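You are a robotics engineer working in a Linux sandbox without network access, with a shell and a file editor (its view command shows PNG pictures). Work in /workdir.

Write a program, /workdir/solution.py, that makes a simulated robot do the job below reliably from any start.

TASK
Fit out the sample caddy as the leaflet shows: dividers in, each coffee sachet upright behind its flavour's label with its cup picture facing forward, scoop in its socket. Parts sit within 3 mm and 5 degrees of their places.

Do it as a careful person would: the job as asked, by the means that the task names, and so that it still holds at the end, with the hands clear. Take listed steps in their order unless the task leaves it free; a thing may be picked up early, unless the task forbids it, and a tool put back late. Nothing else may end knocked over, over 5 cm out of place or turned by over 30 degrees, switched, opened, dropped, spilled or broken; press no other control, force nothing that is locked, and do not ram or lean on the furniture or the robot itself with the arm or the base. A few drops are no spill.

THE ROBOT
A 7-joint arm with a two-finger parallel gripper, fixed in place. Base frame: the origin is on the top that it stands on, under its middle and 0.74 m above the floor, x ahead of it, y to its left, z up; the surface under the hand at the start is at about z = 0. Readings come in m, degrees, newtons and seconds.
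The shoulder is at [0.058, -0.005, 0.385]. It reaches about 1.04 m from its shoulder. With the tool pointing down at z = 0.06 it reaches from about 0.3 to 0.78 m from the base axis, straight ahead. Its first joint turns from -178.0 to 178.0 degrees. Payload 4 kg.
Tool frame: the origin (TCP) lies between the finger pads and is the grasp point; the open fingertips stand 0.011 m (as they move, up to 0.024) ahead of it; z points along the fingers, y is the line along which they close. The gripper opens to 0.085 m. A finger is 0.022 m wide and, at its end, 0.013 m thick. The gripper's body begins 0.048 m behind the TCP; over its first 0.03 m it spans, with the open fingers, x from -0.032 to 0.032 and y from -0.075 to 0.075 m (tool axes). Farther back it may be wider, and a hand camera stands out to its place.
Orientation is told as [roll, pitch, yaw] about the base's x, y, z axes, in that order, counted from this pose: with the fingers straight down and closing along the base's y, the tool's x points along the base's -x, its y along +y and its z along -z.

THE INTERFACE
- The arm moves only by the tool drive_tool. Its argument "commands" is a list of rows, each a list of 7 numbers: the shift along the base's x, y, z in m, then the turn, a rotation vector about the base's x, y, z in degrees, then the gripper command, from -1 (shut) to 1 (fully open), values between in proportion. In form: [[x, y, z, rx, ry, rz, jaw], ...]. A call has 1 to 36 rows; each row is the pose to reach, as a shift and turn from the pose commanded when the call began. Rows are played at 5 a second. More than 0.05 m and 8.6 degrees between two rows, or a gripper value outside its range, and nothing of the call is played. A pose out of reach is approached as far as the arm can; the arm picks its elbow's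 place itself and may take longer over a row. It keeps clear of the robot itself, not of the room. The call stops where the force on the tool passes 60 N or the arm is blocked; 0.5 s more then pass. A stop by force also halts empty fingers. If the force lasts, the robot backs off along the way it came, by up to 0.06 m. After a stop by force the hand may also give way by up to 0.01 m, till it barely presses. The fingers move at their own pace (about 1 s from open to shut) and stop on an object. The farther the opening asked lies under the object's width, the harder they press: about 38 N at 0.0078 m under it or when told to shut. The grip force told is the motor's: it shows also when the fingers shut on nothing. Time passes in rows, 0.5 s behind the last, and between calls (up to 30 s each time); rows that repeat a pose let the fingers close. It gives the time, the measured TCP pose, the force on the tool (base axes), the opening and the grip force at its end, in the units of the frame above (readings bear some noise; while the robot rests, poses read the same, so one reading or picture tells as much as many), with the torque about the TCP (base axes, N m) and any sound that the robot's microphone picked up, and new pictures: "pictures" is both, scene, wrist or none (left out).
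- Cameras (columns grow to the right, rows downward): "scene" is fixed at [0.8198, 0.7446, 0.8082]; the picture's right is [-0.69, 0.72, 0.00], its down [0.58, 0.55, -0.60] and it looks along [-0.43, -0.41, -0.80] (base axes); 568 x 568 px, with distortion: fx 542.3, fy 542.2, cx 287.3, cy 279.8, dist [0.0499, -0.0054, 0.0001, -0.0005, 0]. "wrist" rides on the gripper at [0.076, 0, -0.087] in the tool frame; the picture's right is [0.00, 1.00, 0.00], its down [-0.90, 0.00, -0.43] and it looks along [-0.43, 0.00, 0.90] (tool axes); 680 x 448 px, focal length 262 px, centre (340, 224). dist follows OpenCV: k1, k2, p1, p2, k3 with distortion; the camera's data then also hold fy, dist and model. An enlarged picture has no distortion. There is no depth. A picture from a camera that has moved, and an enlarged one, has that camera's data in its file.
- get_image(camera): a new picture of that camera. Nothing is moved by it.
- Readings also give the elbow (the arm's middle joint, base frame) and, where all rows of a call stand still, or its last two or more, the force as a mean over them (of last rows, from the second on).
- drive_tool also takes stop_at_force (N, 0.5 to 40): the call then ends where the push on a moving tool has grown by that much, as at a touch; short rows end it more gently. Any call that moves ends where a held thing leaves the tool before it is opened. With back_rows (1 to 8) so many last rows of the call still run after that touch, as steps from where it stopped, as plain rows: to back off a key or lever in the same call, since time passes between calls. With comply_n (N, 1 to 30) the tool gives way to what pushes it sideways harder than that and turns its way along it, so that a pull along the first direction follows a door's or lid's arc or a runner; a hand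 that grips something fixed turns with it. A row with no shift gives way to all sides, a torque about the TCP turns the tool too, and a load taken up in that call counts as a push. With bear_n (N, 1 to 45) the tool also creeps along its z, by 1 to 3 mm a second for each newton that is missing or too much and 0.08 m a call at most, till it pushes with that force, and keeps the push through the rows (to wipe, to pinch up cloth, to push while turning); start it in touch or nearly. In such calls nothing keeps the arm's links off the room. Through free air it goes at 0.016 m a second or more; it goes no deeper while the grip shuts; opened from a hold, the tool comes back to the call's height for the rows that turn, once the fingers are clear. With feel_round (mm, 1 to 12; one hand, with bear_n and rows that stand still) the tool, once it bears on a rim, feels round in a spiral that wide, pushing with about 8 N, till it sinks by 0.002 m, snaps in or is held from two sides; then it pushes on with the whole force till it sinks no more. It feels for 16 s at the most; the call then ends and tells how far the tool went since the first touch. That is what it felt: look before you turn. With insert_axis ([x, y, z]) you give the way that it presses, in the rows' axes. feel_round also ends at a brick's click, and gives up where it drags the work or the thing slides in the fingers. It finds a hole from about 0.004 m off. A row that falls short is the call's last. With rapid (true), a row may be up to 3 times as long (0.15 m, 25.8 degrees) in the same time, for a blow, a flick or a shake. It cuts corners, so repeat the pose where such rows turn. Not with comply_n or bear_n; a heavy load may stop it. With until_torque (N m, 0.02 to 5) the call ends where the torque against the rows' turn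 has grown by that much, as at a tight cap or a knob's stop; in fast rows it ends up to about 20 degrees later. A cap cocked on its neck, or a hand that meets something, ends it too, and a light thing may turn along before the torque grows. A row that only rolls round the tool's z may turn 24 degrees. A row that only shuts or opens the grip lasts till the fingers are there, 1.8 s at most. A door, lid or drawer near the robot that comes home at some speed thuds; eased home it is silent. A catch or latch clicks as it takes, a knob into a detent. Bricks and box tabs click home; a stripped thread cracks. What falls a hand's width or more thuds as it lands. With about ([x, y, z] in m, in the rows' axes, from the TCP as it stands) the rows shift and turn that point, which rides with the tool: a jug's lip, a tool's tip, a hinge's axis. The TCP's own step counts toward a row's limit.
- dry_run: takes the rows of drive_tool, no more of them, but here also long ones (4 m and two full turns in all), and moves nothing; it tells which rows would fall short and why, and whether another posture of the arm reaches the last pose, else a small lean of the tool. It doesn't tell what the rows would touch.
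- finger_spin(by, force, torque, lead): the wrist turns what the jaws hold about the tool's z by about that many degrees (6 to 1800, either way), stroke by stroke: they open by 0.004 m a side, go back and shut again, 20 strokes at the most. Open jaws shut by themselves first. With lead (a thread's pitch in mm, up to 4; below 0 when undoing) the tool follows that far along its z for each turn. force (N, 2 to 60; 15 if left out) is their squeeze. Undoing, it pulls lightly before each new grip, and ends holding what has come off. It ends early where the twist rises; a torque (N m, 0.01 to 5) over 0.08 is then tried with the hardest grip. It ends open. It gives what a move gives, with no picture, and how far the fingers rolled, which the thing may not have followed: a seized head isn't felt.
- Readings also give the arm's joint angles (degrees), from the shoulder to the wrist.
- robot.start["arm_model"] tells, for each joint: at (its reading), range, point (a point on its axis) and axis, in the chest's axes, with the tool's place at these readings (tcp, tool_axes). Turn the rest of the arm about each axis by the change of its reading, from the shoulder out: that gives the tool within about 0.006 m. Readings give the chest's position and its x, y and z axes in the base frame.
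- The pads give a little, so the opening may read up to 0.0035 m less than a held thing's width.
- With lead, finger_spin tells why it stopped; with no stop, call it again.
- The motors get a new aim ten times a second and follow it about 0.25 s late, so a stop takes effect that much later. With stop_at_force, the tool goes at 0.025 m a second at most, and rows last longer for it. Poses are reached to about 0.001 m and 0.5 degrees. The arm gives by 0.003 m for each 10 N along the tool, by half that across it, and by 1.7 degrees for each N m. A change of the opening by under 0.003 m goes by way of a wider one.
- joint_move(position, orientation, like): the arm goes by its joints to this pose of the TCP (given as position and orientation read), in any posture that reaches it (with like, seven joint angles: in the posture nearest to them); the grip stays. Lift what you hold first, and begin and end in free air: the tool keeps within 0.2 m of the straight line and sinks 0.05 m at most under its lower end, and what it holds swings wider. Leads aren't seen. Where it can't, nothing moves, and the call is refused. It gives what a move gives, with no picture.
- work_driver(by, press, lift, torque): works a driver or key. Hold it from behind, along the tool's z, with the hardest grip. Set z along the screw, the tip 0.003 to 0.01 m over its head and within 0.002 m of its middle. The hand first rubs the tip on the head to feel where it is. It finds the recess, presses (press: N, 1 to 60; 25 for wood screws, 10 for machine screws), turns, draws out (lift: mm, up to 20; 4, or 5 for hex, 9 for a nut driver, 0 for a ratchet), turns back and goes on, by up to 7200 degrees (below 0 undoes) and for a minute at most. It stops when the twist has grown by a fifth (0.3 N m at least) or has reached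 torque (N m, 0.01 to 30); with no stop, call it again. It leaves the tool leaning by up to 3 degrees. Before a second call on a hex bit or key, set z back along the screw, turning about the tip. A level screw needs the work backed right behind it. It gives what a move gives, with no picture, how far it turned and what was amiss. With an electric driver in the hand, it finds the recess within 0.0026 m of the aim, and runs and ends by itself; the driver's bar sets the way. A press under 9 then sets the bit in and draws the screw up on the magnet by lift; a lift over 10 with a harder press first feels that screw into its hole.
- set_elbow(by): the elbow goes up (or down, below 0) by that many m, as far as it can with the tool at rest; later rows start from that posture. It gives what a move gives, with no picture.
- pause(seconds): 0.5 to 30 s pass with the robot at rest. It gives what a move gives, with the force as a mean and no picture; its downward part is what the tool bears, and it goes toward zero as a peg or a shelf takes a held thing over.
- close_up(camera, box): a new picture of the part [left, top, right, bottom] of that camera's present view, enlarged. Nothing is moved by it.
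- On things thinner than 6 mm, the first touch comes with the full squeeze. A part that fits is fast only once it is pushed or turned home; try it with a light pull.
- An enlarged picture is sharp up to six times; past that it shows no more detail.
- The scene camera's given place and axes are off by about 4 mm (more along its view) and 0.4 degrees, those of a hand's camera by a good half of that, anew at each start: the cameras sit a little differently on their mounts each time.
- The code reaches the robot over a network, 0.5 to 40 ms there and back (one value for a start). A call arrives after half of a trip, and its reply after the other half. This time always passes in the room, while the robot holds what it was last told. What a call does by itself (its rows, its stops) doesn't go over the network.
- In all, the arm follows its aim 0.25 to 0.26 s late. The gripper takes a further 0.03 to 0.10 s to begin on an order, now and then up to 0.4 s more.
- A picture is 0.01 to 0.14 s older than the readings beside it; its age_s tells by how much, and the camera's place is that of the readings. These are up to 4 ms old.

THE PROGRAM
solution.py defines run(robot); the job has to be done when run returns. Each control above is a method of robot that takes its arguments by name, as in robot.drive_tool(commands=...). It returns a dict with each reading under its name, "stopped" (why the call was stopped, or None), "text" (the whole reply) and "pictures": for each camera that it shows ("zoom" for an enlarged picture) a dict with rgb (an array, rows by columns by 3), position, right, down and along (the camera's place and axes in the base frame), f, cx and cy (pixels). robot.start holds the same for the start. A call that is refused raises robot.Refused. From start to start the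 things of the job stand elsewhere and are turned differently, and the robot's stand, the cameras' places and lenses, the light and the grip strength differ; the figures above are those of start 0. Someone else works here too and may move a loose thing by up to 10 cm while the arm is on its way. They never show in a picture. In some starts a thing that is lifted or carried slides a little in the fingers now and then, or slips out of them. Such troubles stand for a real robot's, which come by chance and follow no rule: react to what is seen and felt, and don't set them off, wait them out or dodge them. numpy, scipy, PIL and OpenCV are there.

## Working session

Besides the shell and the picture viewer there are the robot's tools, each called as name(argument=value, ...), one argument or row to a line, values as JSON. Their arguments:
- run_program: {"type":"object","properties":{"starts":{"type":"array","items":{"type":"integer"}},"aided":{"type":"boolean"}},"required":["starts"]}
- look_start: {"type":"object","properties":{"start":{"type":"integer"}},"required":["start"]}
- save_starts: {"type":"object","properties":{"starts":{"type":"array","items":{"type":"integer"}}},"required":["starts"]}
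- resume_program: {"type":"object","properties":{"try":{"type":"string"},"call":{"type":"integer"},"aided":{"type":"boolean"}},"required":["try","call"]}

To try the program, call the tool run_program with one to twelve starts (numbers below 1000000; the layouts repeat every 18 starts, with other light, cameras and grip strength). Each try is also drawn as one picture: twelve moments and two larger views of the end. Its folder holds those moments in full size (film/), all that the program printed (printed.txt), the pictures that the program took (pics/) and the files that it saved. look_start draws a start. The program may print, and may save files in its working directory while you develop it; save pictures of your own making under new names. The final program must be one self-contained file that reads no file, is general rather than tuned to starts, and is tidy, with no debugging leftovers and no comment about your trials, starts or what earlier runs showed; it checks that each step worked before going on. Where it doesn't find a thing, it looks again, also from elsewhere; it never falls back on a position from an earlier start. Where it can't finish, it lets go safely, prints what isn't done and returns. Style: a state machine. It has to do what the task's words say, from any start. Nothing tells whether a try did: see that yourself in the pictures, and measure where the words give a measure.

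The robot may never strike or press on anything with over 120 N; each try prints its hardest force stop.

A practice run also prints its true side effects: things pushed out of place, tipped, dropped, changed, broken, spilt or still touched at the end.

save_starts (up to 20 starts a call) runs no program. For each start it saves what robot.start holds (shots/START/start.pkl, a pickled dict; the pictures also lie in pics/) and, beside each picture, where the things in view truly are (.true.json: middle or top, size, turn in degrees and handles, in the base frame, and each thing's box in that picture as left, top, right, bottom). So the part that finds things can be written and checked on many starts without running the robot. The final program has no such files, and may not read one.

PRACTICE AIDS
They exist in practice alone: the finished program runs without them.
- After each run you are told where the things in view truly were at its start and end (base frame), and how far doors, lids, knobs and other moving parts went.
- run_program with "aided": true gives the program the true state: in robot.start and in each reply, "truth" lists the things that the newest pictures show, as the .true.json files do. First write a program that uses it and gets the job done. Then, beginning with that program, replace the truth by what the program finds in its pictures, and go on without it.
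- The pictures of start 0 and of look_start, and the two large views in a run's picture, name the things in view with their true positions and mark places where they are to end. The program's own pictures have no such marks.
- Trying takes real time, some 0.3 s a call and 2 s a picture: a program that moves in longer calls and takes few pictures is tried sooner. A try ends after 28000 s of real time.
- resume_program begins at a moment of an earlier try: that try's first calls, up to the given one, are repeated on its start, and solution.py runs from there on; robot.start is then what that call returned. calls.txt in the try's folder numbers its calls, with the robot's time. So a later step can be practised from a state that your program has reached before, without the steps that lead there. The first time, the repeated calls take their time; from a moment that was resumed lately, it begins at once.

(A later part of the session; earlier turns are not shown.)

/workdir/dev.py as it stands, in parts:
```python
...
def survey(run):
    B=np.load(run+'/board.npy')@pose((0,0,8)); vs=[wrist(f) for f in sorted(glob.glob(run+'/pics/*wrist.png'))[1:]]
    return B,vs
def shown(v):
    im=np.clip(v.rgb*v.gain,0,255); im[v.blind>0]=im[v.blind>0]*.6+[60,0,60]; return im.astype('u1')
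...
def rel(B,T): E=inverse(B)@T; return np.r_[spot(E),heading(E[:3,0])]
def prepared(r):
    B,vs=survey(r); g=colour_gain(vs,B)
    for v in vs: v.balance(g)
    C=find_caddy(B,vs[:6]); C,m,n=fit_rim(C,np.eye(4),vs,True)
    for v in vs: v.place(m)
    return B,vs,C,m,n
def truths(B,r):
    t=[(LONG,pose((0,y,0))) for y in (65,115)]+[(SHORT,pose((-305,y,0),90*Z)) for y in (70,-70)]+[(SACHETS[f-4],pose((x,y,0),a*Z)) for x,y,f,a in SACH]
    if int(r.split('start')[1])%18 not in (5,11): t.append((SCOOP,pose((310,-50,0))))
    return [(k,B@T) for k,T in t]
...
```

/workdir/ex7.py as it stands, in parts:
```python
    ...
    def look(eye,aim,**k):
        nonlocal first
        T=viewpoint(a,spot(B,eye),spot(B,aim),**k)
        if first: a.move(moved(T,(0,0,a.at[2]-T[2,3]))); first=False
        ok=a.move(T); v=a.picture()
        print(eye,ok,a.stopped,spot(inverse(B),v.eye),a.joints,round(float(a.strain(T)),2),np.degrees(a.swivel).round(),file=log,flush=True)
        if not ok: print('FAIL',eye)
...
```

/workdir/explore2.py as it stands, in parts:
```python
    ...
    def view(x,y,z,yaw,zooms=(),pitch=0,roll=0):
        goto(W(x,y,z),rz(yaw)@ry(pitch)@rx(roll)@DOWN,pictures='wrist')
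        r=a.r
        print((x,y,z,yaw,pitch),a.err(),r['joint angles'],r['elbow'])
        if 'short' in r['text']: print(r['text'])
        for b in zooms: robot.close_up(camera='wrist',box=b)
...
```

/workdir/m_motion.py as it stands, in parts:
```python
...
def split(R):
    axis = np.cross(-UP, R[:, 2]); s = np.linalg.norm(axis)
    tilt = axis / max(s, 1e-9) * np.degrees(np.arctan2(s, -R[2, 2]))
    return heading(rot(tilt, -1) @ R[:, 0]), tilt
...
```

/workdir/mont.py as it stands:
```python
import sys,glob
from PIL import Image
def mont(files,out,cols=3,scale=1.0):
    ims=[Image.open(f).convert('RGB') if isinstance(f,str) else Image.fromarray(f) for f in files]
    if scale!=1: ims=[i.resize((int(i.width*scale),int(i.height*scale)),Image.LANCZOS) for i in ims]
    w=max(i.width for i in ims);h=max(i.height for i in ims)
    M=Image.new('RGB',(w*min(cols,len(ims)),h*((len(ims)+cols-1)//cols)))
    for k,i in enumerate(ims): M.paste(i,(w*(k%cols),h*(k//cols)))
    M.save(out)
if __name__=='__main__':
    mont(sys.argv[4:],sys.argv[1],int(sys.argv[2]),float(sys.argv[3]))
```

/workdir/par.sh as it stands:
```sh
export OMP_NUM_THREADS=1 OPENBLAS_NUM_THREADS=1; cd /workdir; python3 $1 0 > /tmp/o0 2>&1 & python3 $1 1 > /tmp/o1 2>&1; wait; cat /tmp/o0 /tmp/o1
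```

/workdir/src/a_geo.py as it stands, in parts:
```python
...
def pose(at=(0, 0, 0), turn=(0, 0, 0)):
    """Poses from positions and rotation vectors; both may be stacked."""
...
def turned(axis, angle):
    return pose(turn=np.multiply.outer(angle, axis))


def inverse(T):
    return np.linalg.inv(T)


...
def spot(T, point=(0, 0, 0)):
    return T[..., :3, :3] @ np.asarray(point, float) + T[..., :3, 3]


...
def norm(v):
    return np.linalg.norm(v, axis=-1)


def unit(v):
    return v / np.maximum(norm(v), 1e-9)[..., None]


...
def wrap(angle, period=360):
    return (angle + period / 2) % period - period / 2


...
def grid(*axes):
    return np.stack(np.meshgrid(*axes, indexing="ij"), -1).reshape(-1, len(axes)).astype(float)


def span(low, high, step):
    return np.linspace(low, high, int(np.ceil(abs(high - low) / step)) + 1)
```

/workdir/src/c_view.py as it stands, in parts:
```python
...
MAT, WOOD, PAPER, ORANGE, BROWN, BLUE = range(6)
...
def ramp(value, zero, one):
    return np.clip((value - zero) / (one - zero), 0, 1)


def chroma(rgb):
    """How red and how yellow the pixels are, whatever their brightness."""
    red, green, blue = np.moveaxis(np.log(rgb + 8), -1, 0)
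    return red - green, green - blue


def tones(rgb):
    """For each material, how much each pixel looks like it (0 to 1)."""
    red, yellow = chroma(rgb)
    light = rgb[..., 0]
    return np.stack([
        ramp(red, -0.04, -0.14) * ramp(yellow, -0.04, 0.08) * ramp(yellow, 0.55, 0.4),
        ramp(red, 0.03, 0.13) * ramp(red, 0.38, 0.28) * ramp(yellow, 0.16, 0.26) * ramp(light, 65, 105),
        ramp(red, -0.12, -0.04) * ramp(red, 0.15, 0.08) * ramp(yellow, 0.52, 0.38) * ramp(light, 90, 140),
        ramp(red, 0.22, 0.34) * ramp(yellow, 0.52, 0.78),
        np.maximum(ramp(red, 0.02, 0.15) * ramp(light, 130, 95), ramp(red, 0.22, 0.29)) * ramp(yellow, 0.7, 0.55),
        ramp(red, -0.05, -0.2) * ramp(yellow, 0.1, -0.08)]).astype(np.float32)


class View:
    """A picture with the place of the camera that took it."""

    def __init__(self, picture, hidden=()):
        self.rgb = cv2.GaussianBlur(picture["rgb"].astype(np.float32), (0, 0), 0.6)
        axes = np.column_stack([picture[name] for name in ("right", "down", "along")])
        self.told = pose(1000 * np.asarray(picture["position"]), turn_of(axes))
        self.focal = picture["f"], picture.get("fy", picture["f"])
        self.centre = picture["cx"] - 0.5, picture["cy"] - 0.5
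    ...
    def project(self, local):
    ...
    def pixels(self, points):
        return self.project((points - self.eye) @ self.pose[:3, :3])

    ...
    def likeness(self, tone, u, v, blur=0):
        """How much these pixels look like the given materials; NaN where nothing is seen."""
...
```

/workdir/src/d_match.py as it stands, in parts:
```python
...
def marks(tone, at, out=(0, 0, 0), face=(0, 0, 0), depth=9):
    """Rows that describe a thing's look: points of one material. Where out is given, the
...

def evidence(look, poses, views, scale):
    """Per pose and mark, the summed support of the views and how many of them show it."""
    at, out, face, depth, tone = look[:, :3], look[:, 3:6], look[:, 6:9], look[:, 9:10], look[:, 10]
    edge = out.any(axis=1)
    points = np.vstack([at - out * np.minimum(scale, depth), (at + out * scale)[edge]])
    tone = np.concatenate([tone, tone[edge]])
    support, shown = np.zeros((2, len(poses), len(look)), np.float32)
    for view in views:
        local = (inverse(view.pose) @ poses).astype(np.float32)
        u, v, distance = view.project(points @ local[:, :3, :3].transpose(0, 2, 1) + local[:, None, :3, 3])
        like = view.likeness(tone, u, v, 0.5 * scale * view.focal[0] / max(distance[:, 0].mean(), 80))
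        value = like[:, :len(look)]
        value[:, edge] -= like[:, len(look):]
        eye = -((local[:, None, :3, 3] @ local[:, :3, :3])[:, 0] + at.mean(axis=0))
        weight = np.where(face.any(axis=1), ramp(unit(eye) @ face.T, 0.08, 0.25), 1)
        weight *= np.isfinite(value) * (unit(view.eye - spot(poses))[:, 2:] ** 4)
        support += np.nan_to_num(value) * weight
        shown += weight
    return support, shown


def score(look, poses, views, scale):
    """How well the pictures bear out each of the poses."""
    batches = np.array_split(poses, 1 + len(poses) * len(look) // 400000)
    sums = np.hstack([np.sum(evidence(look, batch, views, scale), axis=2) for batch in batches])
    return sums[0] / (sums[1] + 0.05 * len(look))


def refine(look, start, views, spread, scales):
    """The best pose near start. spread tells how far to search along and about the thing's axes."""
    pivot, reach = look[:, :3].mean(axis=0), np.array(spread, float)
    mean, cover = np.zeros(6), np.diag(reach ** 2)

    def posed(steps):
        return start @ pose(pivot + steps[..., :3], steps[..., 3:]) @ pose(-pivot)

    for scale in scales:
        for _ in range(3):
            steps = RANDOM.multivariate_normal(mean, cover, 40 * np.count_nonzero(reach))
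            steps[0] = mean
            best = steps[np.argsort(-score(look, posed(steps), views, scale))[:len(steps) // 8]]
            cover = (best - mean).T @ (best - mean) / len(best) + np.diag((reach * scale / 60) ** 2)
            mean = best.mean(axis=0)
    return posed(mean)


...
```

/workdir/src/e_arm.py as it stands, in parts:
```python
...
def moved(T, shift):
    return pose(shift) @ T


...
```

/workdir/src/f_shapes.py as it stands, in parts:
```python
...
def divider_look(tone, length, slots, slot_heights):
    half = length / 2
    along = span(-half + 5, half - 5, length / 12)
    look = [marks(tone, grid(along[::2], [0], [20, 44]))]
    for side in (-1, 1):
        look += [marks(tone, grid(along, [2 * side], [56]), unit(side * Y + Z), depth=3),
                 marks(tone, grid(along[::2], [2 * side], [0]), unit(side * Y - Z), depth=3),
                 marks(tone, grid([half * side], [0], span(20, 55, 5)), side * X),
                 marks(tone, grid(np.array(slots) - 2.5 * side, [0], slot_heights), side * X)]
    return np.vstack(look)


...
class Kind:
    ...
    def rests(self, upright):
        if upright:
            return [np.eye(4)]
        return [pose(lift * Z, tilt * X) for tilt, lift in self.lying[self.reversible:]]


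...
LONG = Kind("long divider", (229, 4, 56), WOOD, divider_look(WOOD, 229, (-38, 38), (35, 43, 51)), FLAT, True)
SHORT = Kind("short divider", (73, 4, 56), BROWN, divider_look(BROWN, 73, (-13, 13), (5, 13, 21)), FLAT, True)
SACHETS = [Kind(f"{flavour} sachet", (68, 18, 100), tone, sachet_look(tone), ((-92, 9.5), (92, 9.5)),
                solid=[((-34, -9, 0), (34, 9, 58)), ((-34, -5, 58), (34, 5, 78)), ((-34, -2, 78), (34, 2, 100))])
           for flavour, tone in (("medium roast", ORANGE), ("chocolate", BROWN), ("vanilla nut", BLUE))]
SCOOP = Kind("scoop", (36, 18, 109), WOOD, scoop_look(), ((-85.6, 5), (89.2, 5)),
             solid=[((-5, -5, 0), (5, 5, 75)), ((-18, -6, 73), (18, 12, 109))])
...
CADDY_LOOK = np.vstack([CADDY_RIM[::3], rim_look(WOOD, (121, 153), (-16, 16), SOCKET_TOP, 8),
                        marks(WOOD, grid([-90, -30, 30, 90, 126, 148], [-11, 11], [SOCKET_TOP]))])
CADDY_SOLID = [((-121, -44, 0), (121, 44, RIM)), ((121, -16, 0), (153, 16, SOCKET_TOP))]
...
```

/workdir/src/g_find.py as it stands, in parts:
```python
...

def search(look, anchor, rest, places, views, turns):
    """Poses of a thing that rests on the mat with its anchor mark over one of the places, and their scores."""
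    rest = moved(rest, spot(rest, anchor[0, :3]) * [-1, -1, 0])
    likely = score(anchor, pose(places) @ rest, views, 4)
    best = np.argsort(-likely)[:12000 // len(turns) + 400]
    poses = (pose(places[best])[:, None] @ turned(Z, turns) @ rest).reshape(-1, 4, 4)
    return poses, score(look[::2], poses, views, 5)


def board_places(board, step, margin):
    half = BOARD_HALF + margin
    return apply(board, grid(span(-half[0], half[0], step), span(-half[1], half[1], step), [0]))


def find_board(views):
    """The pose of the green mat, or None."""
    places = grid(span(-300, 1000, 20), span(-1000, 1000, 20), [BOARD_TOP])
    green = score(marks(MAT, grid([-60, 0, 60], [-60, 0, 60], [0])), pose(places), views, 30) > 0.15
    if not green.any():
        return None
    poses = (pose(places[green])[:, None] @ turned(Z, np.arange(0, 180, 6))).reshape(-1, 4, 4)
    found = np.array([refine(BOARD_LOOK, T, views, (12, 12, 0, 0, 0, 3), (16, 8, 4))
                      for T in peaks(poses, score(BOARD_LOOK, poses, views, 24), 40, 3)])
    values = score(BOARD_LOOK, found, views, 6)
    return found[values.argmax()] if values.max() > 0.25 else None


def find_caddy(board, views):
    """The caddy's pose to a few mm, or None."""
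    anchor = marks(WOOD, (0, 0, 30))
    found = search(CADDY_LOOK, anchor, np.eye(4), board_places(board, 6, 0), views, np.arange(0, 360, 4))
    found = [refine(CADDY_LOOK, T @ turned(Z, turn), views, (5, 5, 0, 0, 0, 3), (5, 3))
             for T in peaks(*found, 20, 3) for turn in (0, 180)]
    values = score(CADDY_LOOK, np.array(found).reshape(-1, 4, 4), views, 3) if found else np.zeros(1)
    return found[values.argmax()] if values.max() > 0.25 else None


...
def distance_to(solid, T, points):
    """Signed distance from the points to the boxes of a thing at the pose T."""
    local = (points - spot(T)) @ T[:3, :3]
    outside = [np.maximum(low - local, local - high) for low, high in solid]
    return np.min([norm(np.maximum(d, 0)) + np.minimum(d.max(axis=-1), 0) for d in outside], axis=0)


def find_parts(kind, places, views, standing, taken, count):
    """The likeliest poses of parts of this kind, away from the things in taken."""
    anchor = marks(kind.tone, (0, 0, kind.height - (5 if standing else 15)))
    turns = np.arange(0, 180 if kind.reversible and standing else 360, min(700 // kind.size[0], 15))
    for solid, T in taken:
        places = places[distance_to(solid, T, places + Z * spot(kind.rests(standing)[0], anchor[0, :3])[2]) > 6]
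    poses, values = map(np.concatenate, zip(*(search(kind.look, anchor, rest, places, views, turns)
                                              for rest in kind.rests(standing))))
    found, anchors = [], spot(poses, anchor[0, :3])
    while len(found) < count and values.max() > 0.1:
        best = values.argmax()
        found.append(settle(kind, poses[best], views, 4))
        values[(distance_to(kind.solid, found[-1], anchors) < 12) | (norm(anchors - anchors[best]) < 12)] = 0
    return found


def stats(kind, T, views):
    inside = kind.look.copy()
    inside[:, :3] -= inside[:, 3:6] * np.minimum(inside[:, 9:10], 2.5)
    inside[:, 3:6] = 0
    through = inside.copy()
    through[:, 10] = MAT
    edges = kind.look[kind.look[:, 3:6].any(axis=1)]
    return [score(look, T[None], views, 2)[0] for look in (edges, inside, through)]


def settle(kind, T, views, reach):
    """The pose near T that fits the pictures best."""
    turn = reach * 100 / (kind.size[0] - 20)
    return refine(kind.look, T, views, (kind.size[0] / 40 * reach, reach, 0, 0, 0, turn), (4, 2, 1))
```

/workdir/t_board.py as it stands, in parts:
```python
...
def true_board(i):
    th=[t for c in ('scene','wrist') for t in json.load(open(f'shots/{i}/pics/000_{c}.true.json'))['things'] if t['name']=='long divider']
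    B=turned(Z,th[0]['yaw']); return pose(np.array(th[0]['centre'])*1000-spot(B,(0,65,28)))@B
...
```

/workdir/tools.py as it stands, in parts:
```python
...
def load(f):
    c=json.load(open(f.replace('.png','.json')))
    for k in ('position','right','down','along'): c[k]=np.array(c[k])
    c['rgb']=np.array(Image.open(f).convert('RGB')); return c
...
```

View /workdir/pics/m.png

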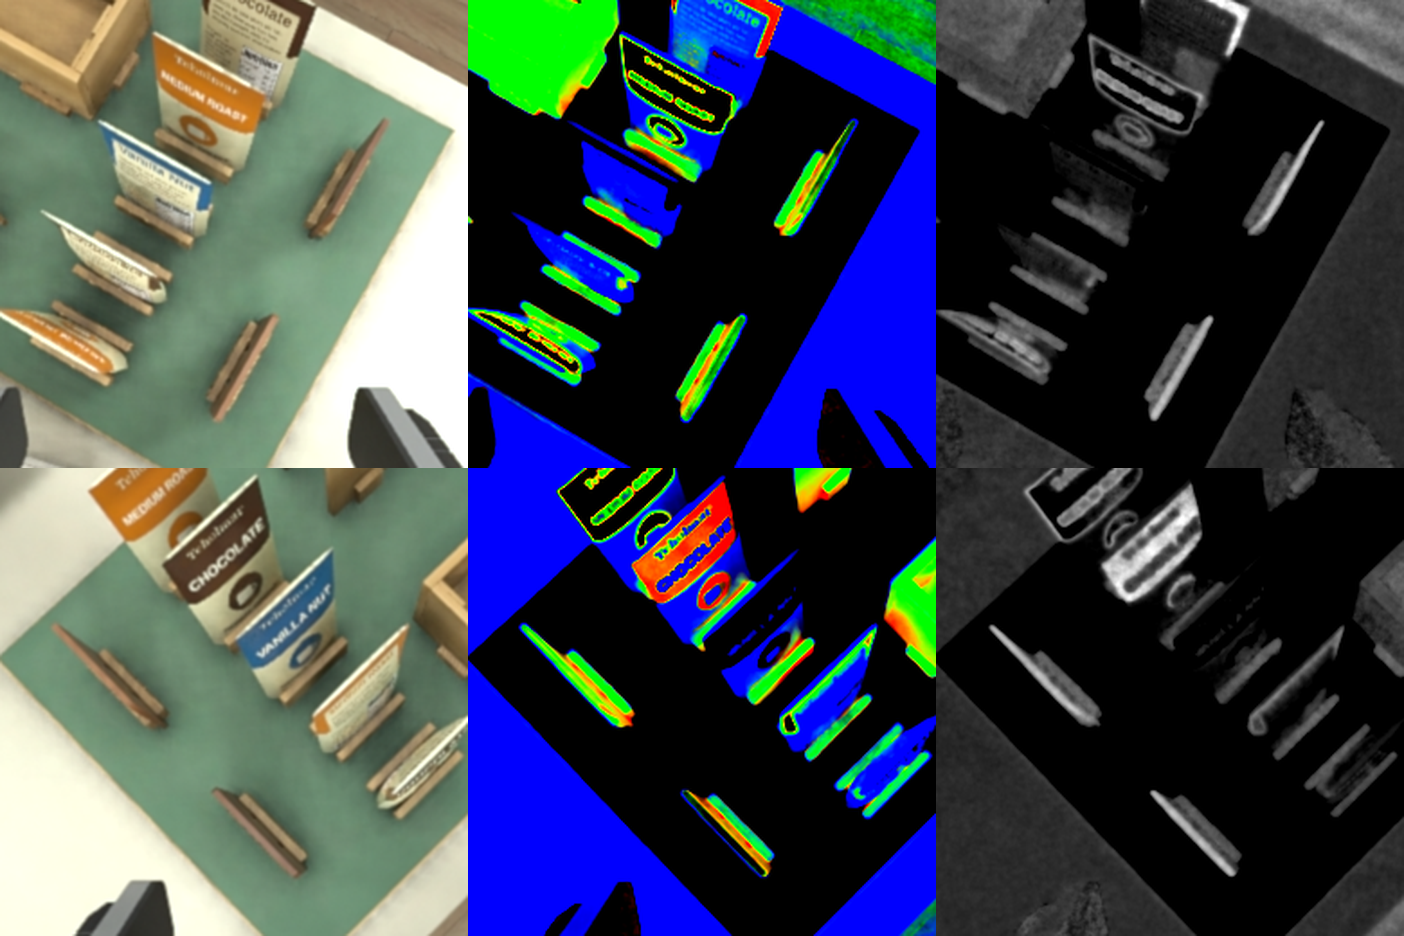

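```bash
cd /workdir && python3 - <<'E'
s=open('src/c_view.py').read()
s=s.replace("ramp(red, 0.03, 0.13) * ramp(red, 0.38, 0.28) * ramp(yellow, 0.16, 0.26) * ramp(light, 65, 105),","ramp(red, 0.02, 0.12) * ramp(yellow, 0.1, 0.2) * ramp(yellow, 0.85, 0.7),")
s=s.replace("np.maximum(ramp(red, 0.02, 0.15) * ramp(light, 130, 95), ramp(red, 0.22, 0.29)) * ramp(yellow, 0.7, 0.55),","ramp(red - yellow / 2, 0.01, 0.09) * ramp(red, 0.03, 0.12) * ramp(light, 200, 150) * ramp(yellow, 0.7, 0.55),")
open('src/c_view.py','w').write(s)
s=open('src/f_shapes.py').read()
s=s.replace("""    look = [marks(tone, grid(along[::2], [0], [20, 44]))]
    for side in (-1, 1):
        look += [marks(tone, grid(along, [2""","""    look = [marks(tone, grid(along, [0], [32, 46]))]
    for side in (-1, 1):
        look += [marks(WOOD, grid(along, [2""").replace("marks(tone, grid(along[::2], [2 * side], [0])","marks(WOOD, grid(along[::2], [2 * side], [0])").replace("marks(tone, grid([half * side]","marks(WOOD, grid([half * side]").replace("marks(tone, grid(np.array(slots)","marks(WOOD, grid(np.array(slots)")
open('src/f_shapes.py','w').write(s)
s=open('src/g_find.py').read()
a=s.index("def search("); b=s.index("def board_places")
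s=s[:a]+'''def search(look, tone, anchor, clear, rest, places, views, turns):
    """Poses, and their scores, of a thing that rests on the mat with its anchor over one of the places.
    Only places are tried where the anchor has this tone and a ring of the radius clear hasn't."""
    rest = moved(rest, spot(rest, anchor) * [-1, -1, 0])
    centre = spot(rest, anchor)
    ring = centre + clear * turned(Z, np.arange(0, 360, 45))[:, :3, 0]
    likely = np.subtract(*(score(marks(tone, at), pose(places), views, 4) for at in (centre, ring)))
    best = np.argsort(-likely)[:12000 // len(turns) + 400]
    poses = (pose(places[best])[:, None] @ turned(Z, turns) @ rest).reshape(-1, 4, 4)
    return poses, score(look[::2], poses, views, 5)


'''+s[b:]
s=s.replace("""    anchor = marks(WOOD, (0, 0, 30))
    found = search(CADDY_LOOK, anchor, np.eye(4), board""","""    found = search(CADDY_LOOK, WOOD, (0, 0, 30), 75, np.eye(4), board""")
s=s.replace("anchor = marks(kind.tone, (0, 0, kind.height - (5 if standing else 15)))","anchor = (0, 0, kind.height - (6 if standing else 18))").replace("anchor[0, :3]","anchor").replace("search(kind.look, anchor, rest,","search(kind.look, kind.tone, anchor, 45, rest,")
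s=s.replace("""    return refine(kind.look, T, views, (kind.size[0] / 40 * reach, reach, 0, 0, 0, turn), (4, 2, 1))""","""    starts = [T] if kind.reversible else [T, T @ turned(Z, 180)]
    spread = (kind.size[0] / 40 * reach, reach, 0, 0, 0, turn)
    found = np.array([refine(kind.look, start, views, spread, (4, 2)) for start in starts])
    return refine(kind.look, found[score(kind.look, found, views, 2).argmax()], views, np.divide(spread, 4), (2, 1))""")
open('src/g_find.py','w').write(s)
E
time bash par.sh /tmp/f.py >/dev/null; cat > /tmp/f.py <<'E'
exec(open('/workdir/dev.py').read())
for r in sorted(glob.glob('runs/011*'))[int(sys.argv[1])::2]:
    B,vs,C,m,n=prepared(r); print(r[9:],end=' ')
    P=board_places(B,3,0); taken=[(CADDY_SOLID,C)]
    for k,n in ((LONG,2),(SACHETS[0],3),(SACHETS[1],3),(SACHETS[2],3),(SHORT,2),(SCOOP,1)):
        t=time.time(); f=find_parts(k,P,vs,True,taken,n+1); o=[]
        for T in f:
            s='%d/%d/%d'%tuple(100*np.array(stats(k,T,vs)))
            tr=[rel(Q,T) for kk,Q in truths(B,r) if kk is k]; e=min(tr,key=lambda e:norm(e[:2])) if tr else [99]*4
            a=wrap(e[3],180 if k.reversible else 360)
            o.append(s+('' if norm(e[:2])<2.5 and abs(a)<3 else '(%.1f %.1f %.0f)'%(e[0],e[1],a) if norm(e[:2])<8 else 'X'))
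            if norm(e[:2])<8: taken.append((k.solid,T))
        print(k.name[:3],*o,end='; ')
    print()
E
cp /tmp/f.py t_find.py; time bash par.sh t_find.py
```

```text
start0 lon 37/92/0 40/93/1 15/43/35X; med 37/63/2 34/65/1 27/50/1 17/33/24X; cho 28/55/7 24/67/2 22/60/5 11/51/0X; van 48/78/6 34/69/10 32/64/14 8/31/26X; sho 24/82/0 28/78/0 14/53/16X; sco 23/96/0 16/65/19X; 
start11 lon 40/88/1 37/91/1 6/81/7X; med 33/63/2 28/58/0 30/60/1 13/36/8X; cho 29/58/4 26/61/5 19/63/3 7/35/14X; van 39/67/10 45/76/5 23/65/11 3/68/0X; sho 27/84/0 19/77/0 9/44/18X; sco 18/63/21X 18/69/15X; 
start2 lon 39/89/1 37/92/2 5/86/5X; med 33/63/1 29/57/1 31/58/1 14/35/9X; cho 30/59/4 29/62/2 19/60/2 7/27/22X; van 49/79/4 43/71/9 29/69/9 5/74/0X; sho 26/84/0 19/78/1 15/56/10X; sco 22/95/0 20/66/17X; 
start32 lon 40/87/1 41/90/2 5/78/8X; med 34/63/2 31/60/1 33/59/2 12/36/9X; cho 29/62/4 28/54/6 0/56/3X 1/53/1X; van 49/77/6 41/67/14 25/61/16 10/72/0X; sho 26/80/0 19/74/1 15/53/10X; sco 24/95/0 19/65/18X; 
start1 lon 38/91/0 34/93/1 13/95/0X; med 39/64/1 33/68/1 26/43/2 19/36/21X; cho 34/60/6 30/66/6 23/66/4 0/62/0X; van 44/76/7 38/70/13 32/67/9 2/49/2X; sho 27/86/0 28/80/0 10/50/11X; sco 19/64/14X 25/73/6X; 
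start14 lon 40/90/1 38/92/1 6/76/10X; med 36/64/2 37/64/0 35/64/2 15/34/10X; cho 36/64/4 34/65/2 21/66/3 0/53/0X; van 51/79/5 44/70/12 25/66/15 0/53/0X; sho 27/79/0 23/75/1 15/60/10X; sco 21/63/16X 23/95/0; 
start3 lon 36/91/0 35/92/1 6/57/26X; med 38/63/2 32/64/3 26/48/1 17/32/24X; cho 24/69/2 29/54/7 23/59/5 0/63/0X; van 43/73/6 34/67/13 30/67/10 1/61/0X; sho 25/81/0 27/77/0 14/55/13X; sco 20/64/19X 22/95/0; 
start5 lon 37/90/1 36/90/2 7/81/6X; med 38/60/3 31/60/3 29/45/3 15/26/33X; cho 29/54/6 25/61/5 24/64/2 6/28/29X; van 50/77/6 34/68/10 37/65/15 2/57/0X; sho 27/82/1 28/78/0 16/61/7X; sco 17/83/10X 20/61/16X; 
real	0m2.279s
user	0m4.056s
sys	0m0.337s

real	1m54.330s
user	3m36.368s
sys	0m5.038s
```

```bash
cd /workdir && cat > /tmp/f.py <<'E'
exec(open('/workdir/dev.py').read())
r,k=(('runs/011_start32',SACHETS[1]),('runs/011_start1',SCOOP))[int(sys.argv[1])]
B,vs,C,m,n=prepared(r); P=board_places(B,3,0); taken=[(CADDY_SOLID,C)]+[(kk.solid,T) for kk,T in truths(B,r) if kk is not k]
for T in find_parts(k,P,vs,True,taken,5): print(rel(B,T),np.array(stats(k,T,vs)))
for kk,T in truths(B,r):
    if kk is k:
        an=(0,0,k.height-6); ring=an+45*turned(Z,np.arange(0,360,45))[:,:3,0]
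        print('true',rel(B,T),np.array(stats(k,T,vs)),score(marks(k.tone,an),T[None],vs,4),score(marks(k.tone,ring),T[None],vs,4),score(k.look[::2],T[None],vs,5))
l=np.subtract(*(score(marks(k.tone,at),pose(P),vs,4) for at in (an,ring))); print(np.sort(l)[::-1][[0,100,400,900]])
if k is SCOOP:
    ims=[]
    for v in vs[2:6]:
        u,w,_=v.pixels(spot(B,(310,-47,80))); im=shown(v); ims.append(cv2.getRectSubPix(im,(120,120),(float(u),float(w))))
    mont(ims,'pics/m.png',4,2.5)
E
bash par.sh /tmp/f.py
```

```text
[-205.24   53.89   -0.      0.5 ] [0.28 0.61 0.04]
[ 214.41   -0.5     0.   -179.77] [0.28 0.54 0.06]
[  85.89  157.35    0.   -177.07] [0.   0.56 0.03]
[154.67 161.2    0.   175.34] [0.01 0.53 0.01]
[-205.01 -110.27    0.     -0.4 ] [0.16 0.57 0.05]
true [-205.   55.    0.    0.] [0.26 0.63 0.05] [0.32] [0.03] [0.44]
true [-205. -110.    0.    0.] [0.15 0.57 0.05] [0.01] [0.05] [0.26]
true [215.   0.   0. 180.] [0.3  0.55 0.05] [0.18] [0.] [0.42]
[0.47 0.31 0.17 0.09]
[-297.2    82.67    0.    -92.31] [0.19 0.65 0.14]
[-230.23   95.86    0.      1.77] [0.26 0.73 0.06]
[310.08 -49.75   0.    -0.08] [0.24 0.96 0.  ]
[-297.47   62.22    0.    -89.51] [0.19 0.64 0.14]
[ -60.47   65.34    0.   -179.9 ] [0.15 0.86 0.07]
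true [310. -50.   0.   0.] [0.23 0.96 0.  ] [0.97] [0.04] [0.33]
[0.97 0.76 0.58 0.43]
```

View /workdir/pics/m.png

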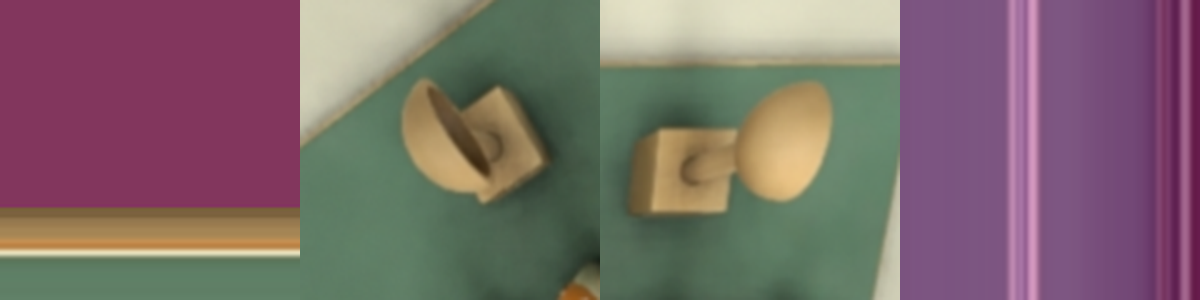

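```bash
cd /workdir && python3 - <<'E'
s=open('src/c_view.py').read()
a=s.index("def tones("); b=s.index("class View")
s=s[:a]+'''def tones(rgb):
    """For each material, how much each pixel looks like it (1) or like the bare mat instead (below 0)."""
    red, yellow = chroma(rgb)
    light = rgb[..., 0]
    mat = ramp(red, -0.06, -0.16) * ramp(yellow, 0.02, 0.14) * ramp(yellow, 0.55, 0.4)
    ruddy = ramp(red - yellow / 2, 0.01, 0.09) * ramp(light, 200, 150) * ramp(yellow, 0.7, 0.55)
    dusky = ramp(light, 135, 95) * ramp(yellow, 0.46, 0.36)
    materials = [ramp(red, 0.02, 0.12) * ramp(yellow, 0.1, 0.2) * ramp(yellow, 0.85, 0.7),
                 ramp(red, -0.12, -0.04) * ramp(red, 0.15, 0.08) * ramp(yellow, 0.52, 0.38) * ramp(light, 90, 140),
                 ramp(red, 0.22, 0.34) * ramp(yellow, 0.52, 0.78),
                 ramp(red, 0.02, 0.11) * np.maximum(ruddy, dusky),
                 ramp(red, -0.05, -0.2) * ramp(yellow, 0.1, -0.08)]
    return np.stack([mat] + [material - 0.6 * mat for material in materials]).astype(np.float32)


'''+s[b:]
open('src/c_view.py','w').write(s)
s=open('src/d_match.py').read()
s=s.replace("""        local = (inverse(view.pose) @ poses).astype(np.float32)
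""","""        steep = unit(view.eye - spot(poses))[:, 2:] ** 4
        if steep.max() < 0.12:
            continue
        local = (inverse(view.pose) @ poses).astype(np.float32)
""").replace("(unit(view.eye - spot(poses))[:, 2:] ** 4)","np.maximum(steep - 0.12, 0)").replace("0.05 * len(look)","0.25 * len(look)")
open('src/d_match.py','w').write(s)
s=open('src/g_find.py').read()
a=s.index("def stats("); b=s.index("def settle")
s=s[:a]+'''def quality(kind, T, views):
    """How surely the pictures show this part at T: both its edges and its colours must be there."""
    inside = kind.look.copy()
    inside[:, :3] -= inside[:, 3:6] * np.minimum(inside[:, 9:10], 2.5)
    inside[:, 3:6] = 0
    edges, colours = (max(score(look, T[None], views, 2)[0], 0)
                      for look in (kind.look[kind.look[:, 3:6].any(axis=1)], inside))
    return edges * colours ** (1 if kind in SACHETS else 2)


'''+s[b:]
open('src/g_find.py','w').write(s)
s=open('t_find.py').read()
s=s.replace("n+1); o=[]","n+3); f=sorted(f,key=lambda T:-quality(k,T,vs))[:n+1]; o=[]").replace("'%d/%d/%d'%tuple(100*np.array(stats(k,T,vs)))","'%d'%(100*quality(k,T,vs))")
open('t_find.py','w').write(s)
E
time bash par.sh t_find.py; python3 t_board.py | tr '|' '\n' | awk '{print $0}' | grep -v '^\s*\[' | sed 's/\[[0-9. ]*\] [0-9.]* *$//' | tr '\n' ' ' | cut -c1-900
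```

```text
start0 lon 39 30 20(-3.7 2.1 -0); med 27 24 13X 10; cho 28 17 15 9X; van 39 22 20 0X; sho 18 17 2X; sco 12X 11X; 
start11 lon 32 28 4X; med 22 20 15X 15; cho 33 31 23 12; van 38 28 14 1X; sho 20 14 3X; sco 12X 12X; 
start2 lon 36 29 3X; med 22 21 15X 14; cho 34 34 23 5X; van 40 31 28 19; sho 19 13 3X; sco 18(-0.4 0.2 -3) 13X; 
start32 lon 37 28 4X; med 24 23 15 13X; cho 30 28 22 3X; van 40 26 14 0X; sho 19 14 3X; sco 19(0.6 0.7 -3) 11X; 
start1 lon 33 30 13X; med 26 24 13X 8; cho 34 20 19 5X; van 36 27 16 1X; sho 22 17 2X; sco 21 9X; 
start14 lon 34 30 5X; med 26 24 19 15X; cho 34 23 12 3X; van 42 30 25(0.4 0.6 180) 15; sho 16 14 13X; sco 10X 8X; 
start3 lon 34 33 28; med 26 22 12X 9; cho 29 28 17 15; van 35 23 18 0X; sho 18 15 3X; sco 10X 8X; 
start5 lon 32 29 5X; med 26 22 12X 9; cho 31 31 17 17; van 41 25 19 1X; sho 20 18 5X; sco 9X 5X; 
0 [-7. 11.] 0.1 0.42   1 [-426.   -2.] 0.1 0.17   2 [296.   9.] -0.2 0.2   3 [-347.    2.] -0.4 0.2   4 [ 1. -3.] 0.0 0.42   5 [-1.  2.] 0.7 0.27   6 [464.  -7.] -0.0 0.24   7 [-416.  -11.] 0.8 0.16   8 [312.  11.] 0.2 0.16   9 [-1.  2.] -0.2 0.33   10 [308.  -7.] -0.6 0.25   11 [356.  -6.] -0.3 0.3   12 [-5.  5.] 0.2 0.35   13 [3. 3.] -0.1 0.33   14 [351.  -5.] -0.6 0.22   15 [352.  -1.] -0.4 0.17   16 [ 196. -157.] -89.2 0.11   17 [316.   4.] -0.4 0.26   18 [-423.   -0.] 0.7 0.18   19 [-409.   -6.] 0.0 0.14   20 [-8.  7.] -0.2 0.47   21 [-350.   -7.] 0.0 0.21   22 [-3. -1.] -0.0 0.29   23 [5. 4.] 0.4 0.3   24 [313.  10.] -0.3 0.31   25 [-1. -0.] 0.1 0.44   26 [314.  -7.] -0.8 0.2   27 [-344.    8.] 0.7 0.22   28 [-5.  2.] -0.0 0.37   29 [179.   2.] -0.6 0.21   30 [430.  -8.] 0.2 0.26   31 [-1. 18.] -0.1 0.37   32 [  5. -13.] -0.1 0.36   33 [ 7. -0.] -0.0 0.3   34 [5. 1.] 0.2 0.34   35 
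real	2m25.826s
user	4m38.000s
sys	0m5.184s
```

```bash
cd /workdir && python3 - <<'E'
s=open('src/d_match.py').read()
a=s.index("def evidence("); b=s.index("def refine")
s=s[:a]+'''def evidence(look, poses, views, scale):
    """Per pose: how well the materials match, how clear their edges are, and how many views show it.
    Views count the more the more steeply they look down, as less is hidden from them."""
    at, out, face, depth, tone = look[:, :3], look[:, 3:6], look[:, 6:9], look[:, 9:10], look[:, 10]
    edge = out.any(axis=1)
    points = np.vstack([at - out * np.minimum(scale, depth), (at + out * scale)[edge]])
    tone = np.concatenate([tone, tone[edge]])
    steep = np.array([unit(view.eye - spot(poses))[:, 2] ** 4 for view in views], np.float32)
    sums = np.zeros((4, len(poses)))
    for view, worth in zip(views, ramp(steep / steep.max(axis=0), 0.2, 1)):
        if not worth.any():
            continue
        local = (inverse(view.pose) @ poses[worth > 0]).astype(np.float32)
        u, v, distance = view.project(points @ local[:, :3, :3].transpose(0, 2, 1) + local[:, None, :3, 3])
        like = view.likeness(tone, u, v, 0.5 * scale * view.focal[0] / max(distance[:, 0].mean(), 80))
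        eye = -((local[:, None, :3, 3] @ local[:, :3, :3])[:, 0] + at.mean(axis=0))
        weight = np.where(face.any(axis=1), ramp(unit(eye) @ face.T, 0.08, 0.25), 1) * worth[worth > 0, None]
        inside = like[:, :len(look)]
        for k, (value, share) in enumerate(((inside, weight), (inside[:, edge] - like[:, len(look):], weight[:, edge]))):
            seen = np.isfinite(value)
            sums[2 * k:2 * k + 2, worth > 0] += np.sum(value * share, axis=1, where=seen), np.sum(share, axis=1, where=seen)
    return sums[0] / (sums[1] + 1e-6), sums[2] / (sums[3] + 1e-6), sums[1] / len(look)


def score(look, poses, views, scale):
    """How well the pictures bear out each of the poses."""
    batches = np.array_split(poses, 1 + len(poses) * len(look) // 300000)
    match, contrast, shown = np.hstack([evidence(look, batch, views, scale) for batch in batches])
    if look[:, 3:6].any():
        match = np.maximum(match, 0) ** 2 * (contrast + 0.03)
    return match * shown / (shown + 0.3)


'''+s[b:]
open('src/d_match.py','w').write(s)
s=open('src/g_find.py').read()
a=s.index("def quality("); b=s.index("def settle")
s=s[:a]+'''def quality(kind, T, views):
    """How surely the pictures show this part at T."""
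    return score(kind.look, T[None], views, 2)[0]


'''+s[b:]
s=s.replace("""        places = places[distance_to(solid, T, places + Z * spot(kind.rests(standing)[0], anchor)[2]) > 6]""","""        places = places[distance_to(solid, T, places + Z * (30 if standing else 3)) > 6]""").replace("values.max() > 0.1:","values.max() > 0.01:").replace("values.max() > 0.25","values.max() > 0.1")
open('src/g_find.py','w').write(s)
s=open('t_find.py').read()
s=s.replace("o=[]\n","o=[]; f=[T for i,T in enumerate(f) if all(norm(spot(T)-spot(Q))>10 for Q in f[:i])]\n").replace("else 'X')","else 'X%d,%d'%tuple(rel(B,T)[:2]))")
open('t_find.py','w').write(s)
E
time bash par.sh t_find.py; cat > t_board2.py <<'E'
exec(open('/workdir/dev.py').read())
from t_board import true_board
E=[]
for i in sorted(int(x.split('/')[1]) for x in glob.glob('shots/*')):
    d=pickle.load(open(f'shots/{i}/start.pkl','rb')); v=View(d['pictures']['scene']); B=find_board([v])
    e=rel(true_board(i),B) if B is not None else np.full(4,999); E.append([i,norm(e[:2]),abs(wrap(e[3],180)),0 if B is None else score(BOARD_LOOK,B[None],[v],6)[0]])
E=np.array(E); print(E[E[:,1]>20],E.max(0),E.min(0))
E
python3 t_board2.py
```

```text
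start0 lon 47 40; med 20 19 6 6X214,0; cho 21 15 11 3X213,-11; van 35 16 16 3X-252,165; sho 24 23 2X-195,77; sco 30 17X-226,96; 
start11 lon 40 36 20X3,-115; med 16 14 10 9X214,0; cho 26 19 10 7X-374,-106; van 35 23 11 7X-368,-95; sho 30 20 6X-201,70; sco 10X-298,-85 9X-299,61; 
start2 lon 43 37 12X-57,-116; med 16 14 9 9X214,0; cho 28 19 4X-372,-85; van 36 23 15 12X-372,-115; sho 29 19 7X-201,69; sco 28 15X-226,95; 
start32 lon 44 36; med 18 16 15X-371,-117 11; cho 24 16 4X-370,-91 2X150,167; van 37 18 15X-371,-117 9; sho 28 20 6X-200,68; sco 29 14X-216,95; 
start1 lon 41 40 12X-65,115; med 31X-371,110 20 19 7X-276,171; cho 31X-371,110 27 17 13; van 33 31X-372,111 20 13; sho 29 25 7X-202,103; sco 31 22X-217,96; 
start14 lon 42 39 5X-305,-7; med 20 18 14 9X-374,-105; cho 29 20 11 7X-378,-109; van 38 24 9 8X-376,-114; sho 25 20 18X-76,116; sco 29 15X-225,96; 
start3 lon 43 40 20X-12,-115; med 20 16 5X214,0 5; cho 20 16 13; van 29 16 14 3X374,32; sho 24 24 5X-202,70; sco 30 21X-226,96; 
start5 lon 39 38 6X172,-73; med 34X-372,108 17 15 7X-283,171; cho 22 14 14 3X-231,166; van 36 34X-373,108 17 15; sho 27 25 10X280,-61; sco 15X-222,96 14X279,-57; 
[[   6.    459.78   87.4     0.14]
 [  19.   1412.8    81.      0.  ]] [  47.   1412.8    87.4     0.49] [0.   0.4  0.04 0.  ]
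real	2m11.511s
user	4m7.402s
sys	0m3.722s
```

```bash
cd /workdir && cat > /tmp/f.py <<'E'
exec(open('/workdir/dev.py').read())
B,vs=survey('runs/011_start5')
def tri(obs):
    A=np.zeros((3,3)); b=np.zeros(3)
    for v,(u,w) in obs:
        d=unit(v.pose[:3,:3]@[(u-v.centre[0])/v.focal[0],(w-v.centre[1])/v.focal[1],1]); M=np.eye(3)-np.outer(d,d); A+=M; b+=M@v.eye
    return np.linalg.solve(A,b)
print(tri([(vs[4],(285,196)),(vs[5],(109,128))]),tri([(vs[4],(155,9)),(vs[3],(94,274))]))
ims=[]
for i in (0,32,1):
    v=View(pickle.load(open(f'shots/{i}/start.pkl','rb'))['pictures']['scene']); g=grid(span(320,-200,1.25),span(-250,270,1.25)); n=417
    u,w,_=v.pixels(np.column_stack([g[:,1],g[:,0],0*g[:,0]+100])); im=(np.nan_to_num(v.colours(u,w))*(1 if i==32 else 1.8)).reshape(n,n,3).clip(0,255).astype('u1')
    im[16::80,::3]=(0,255,255); im[::3,40::80]=(0,255,255); ims.append(im)
mont(ims,'pics/m.png',3)
E
python3 /tmp/f.py
```

```text
[120.66 219.37  65.94] [-63.22 163.39  84.02]
```

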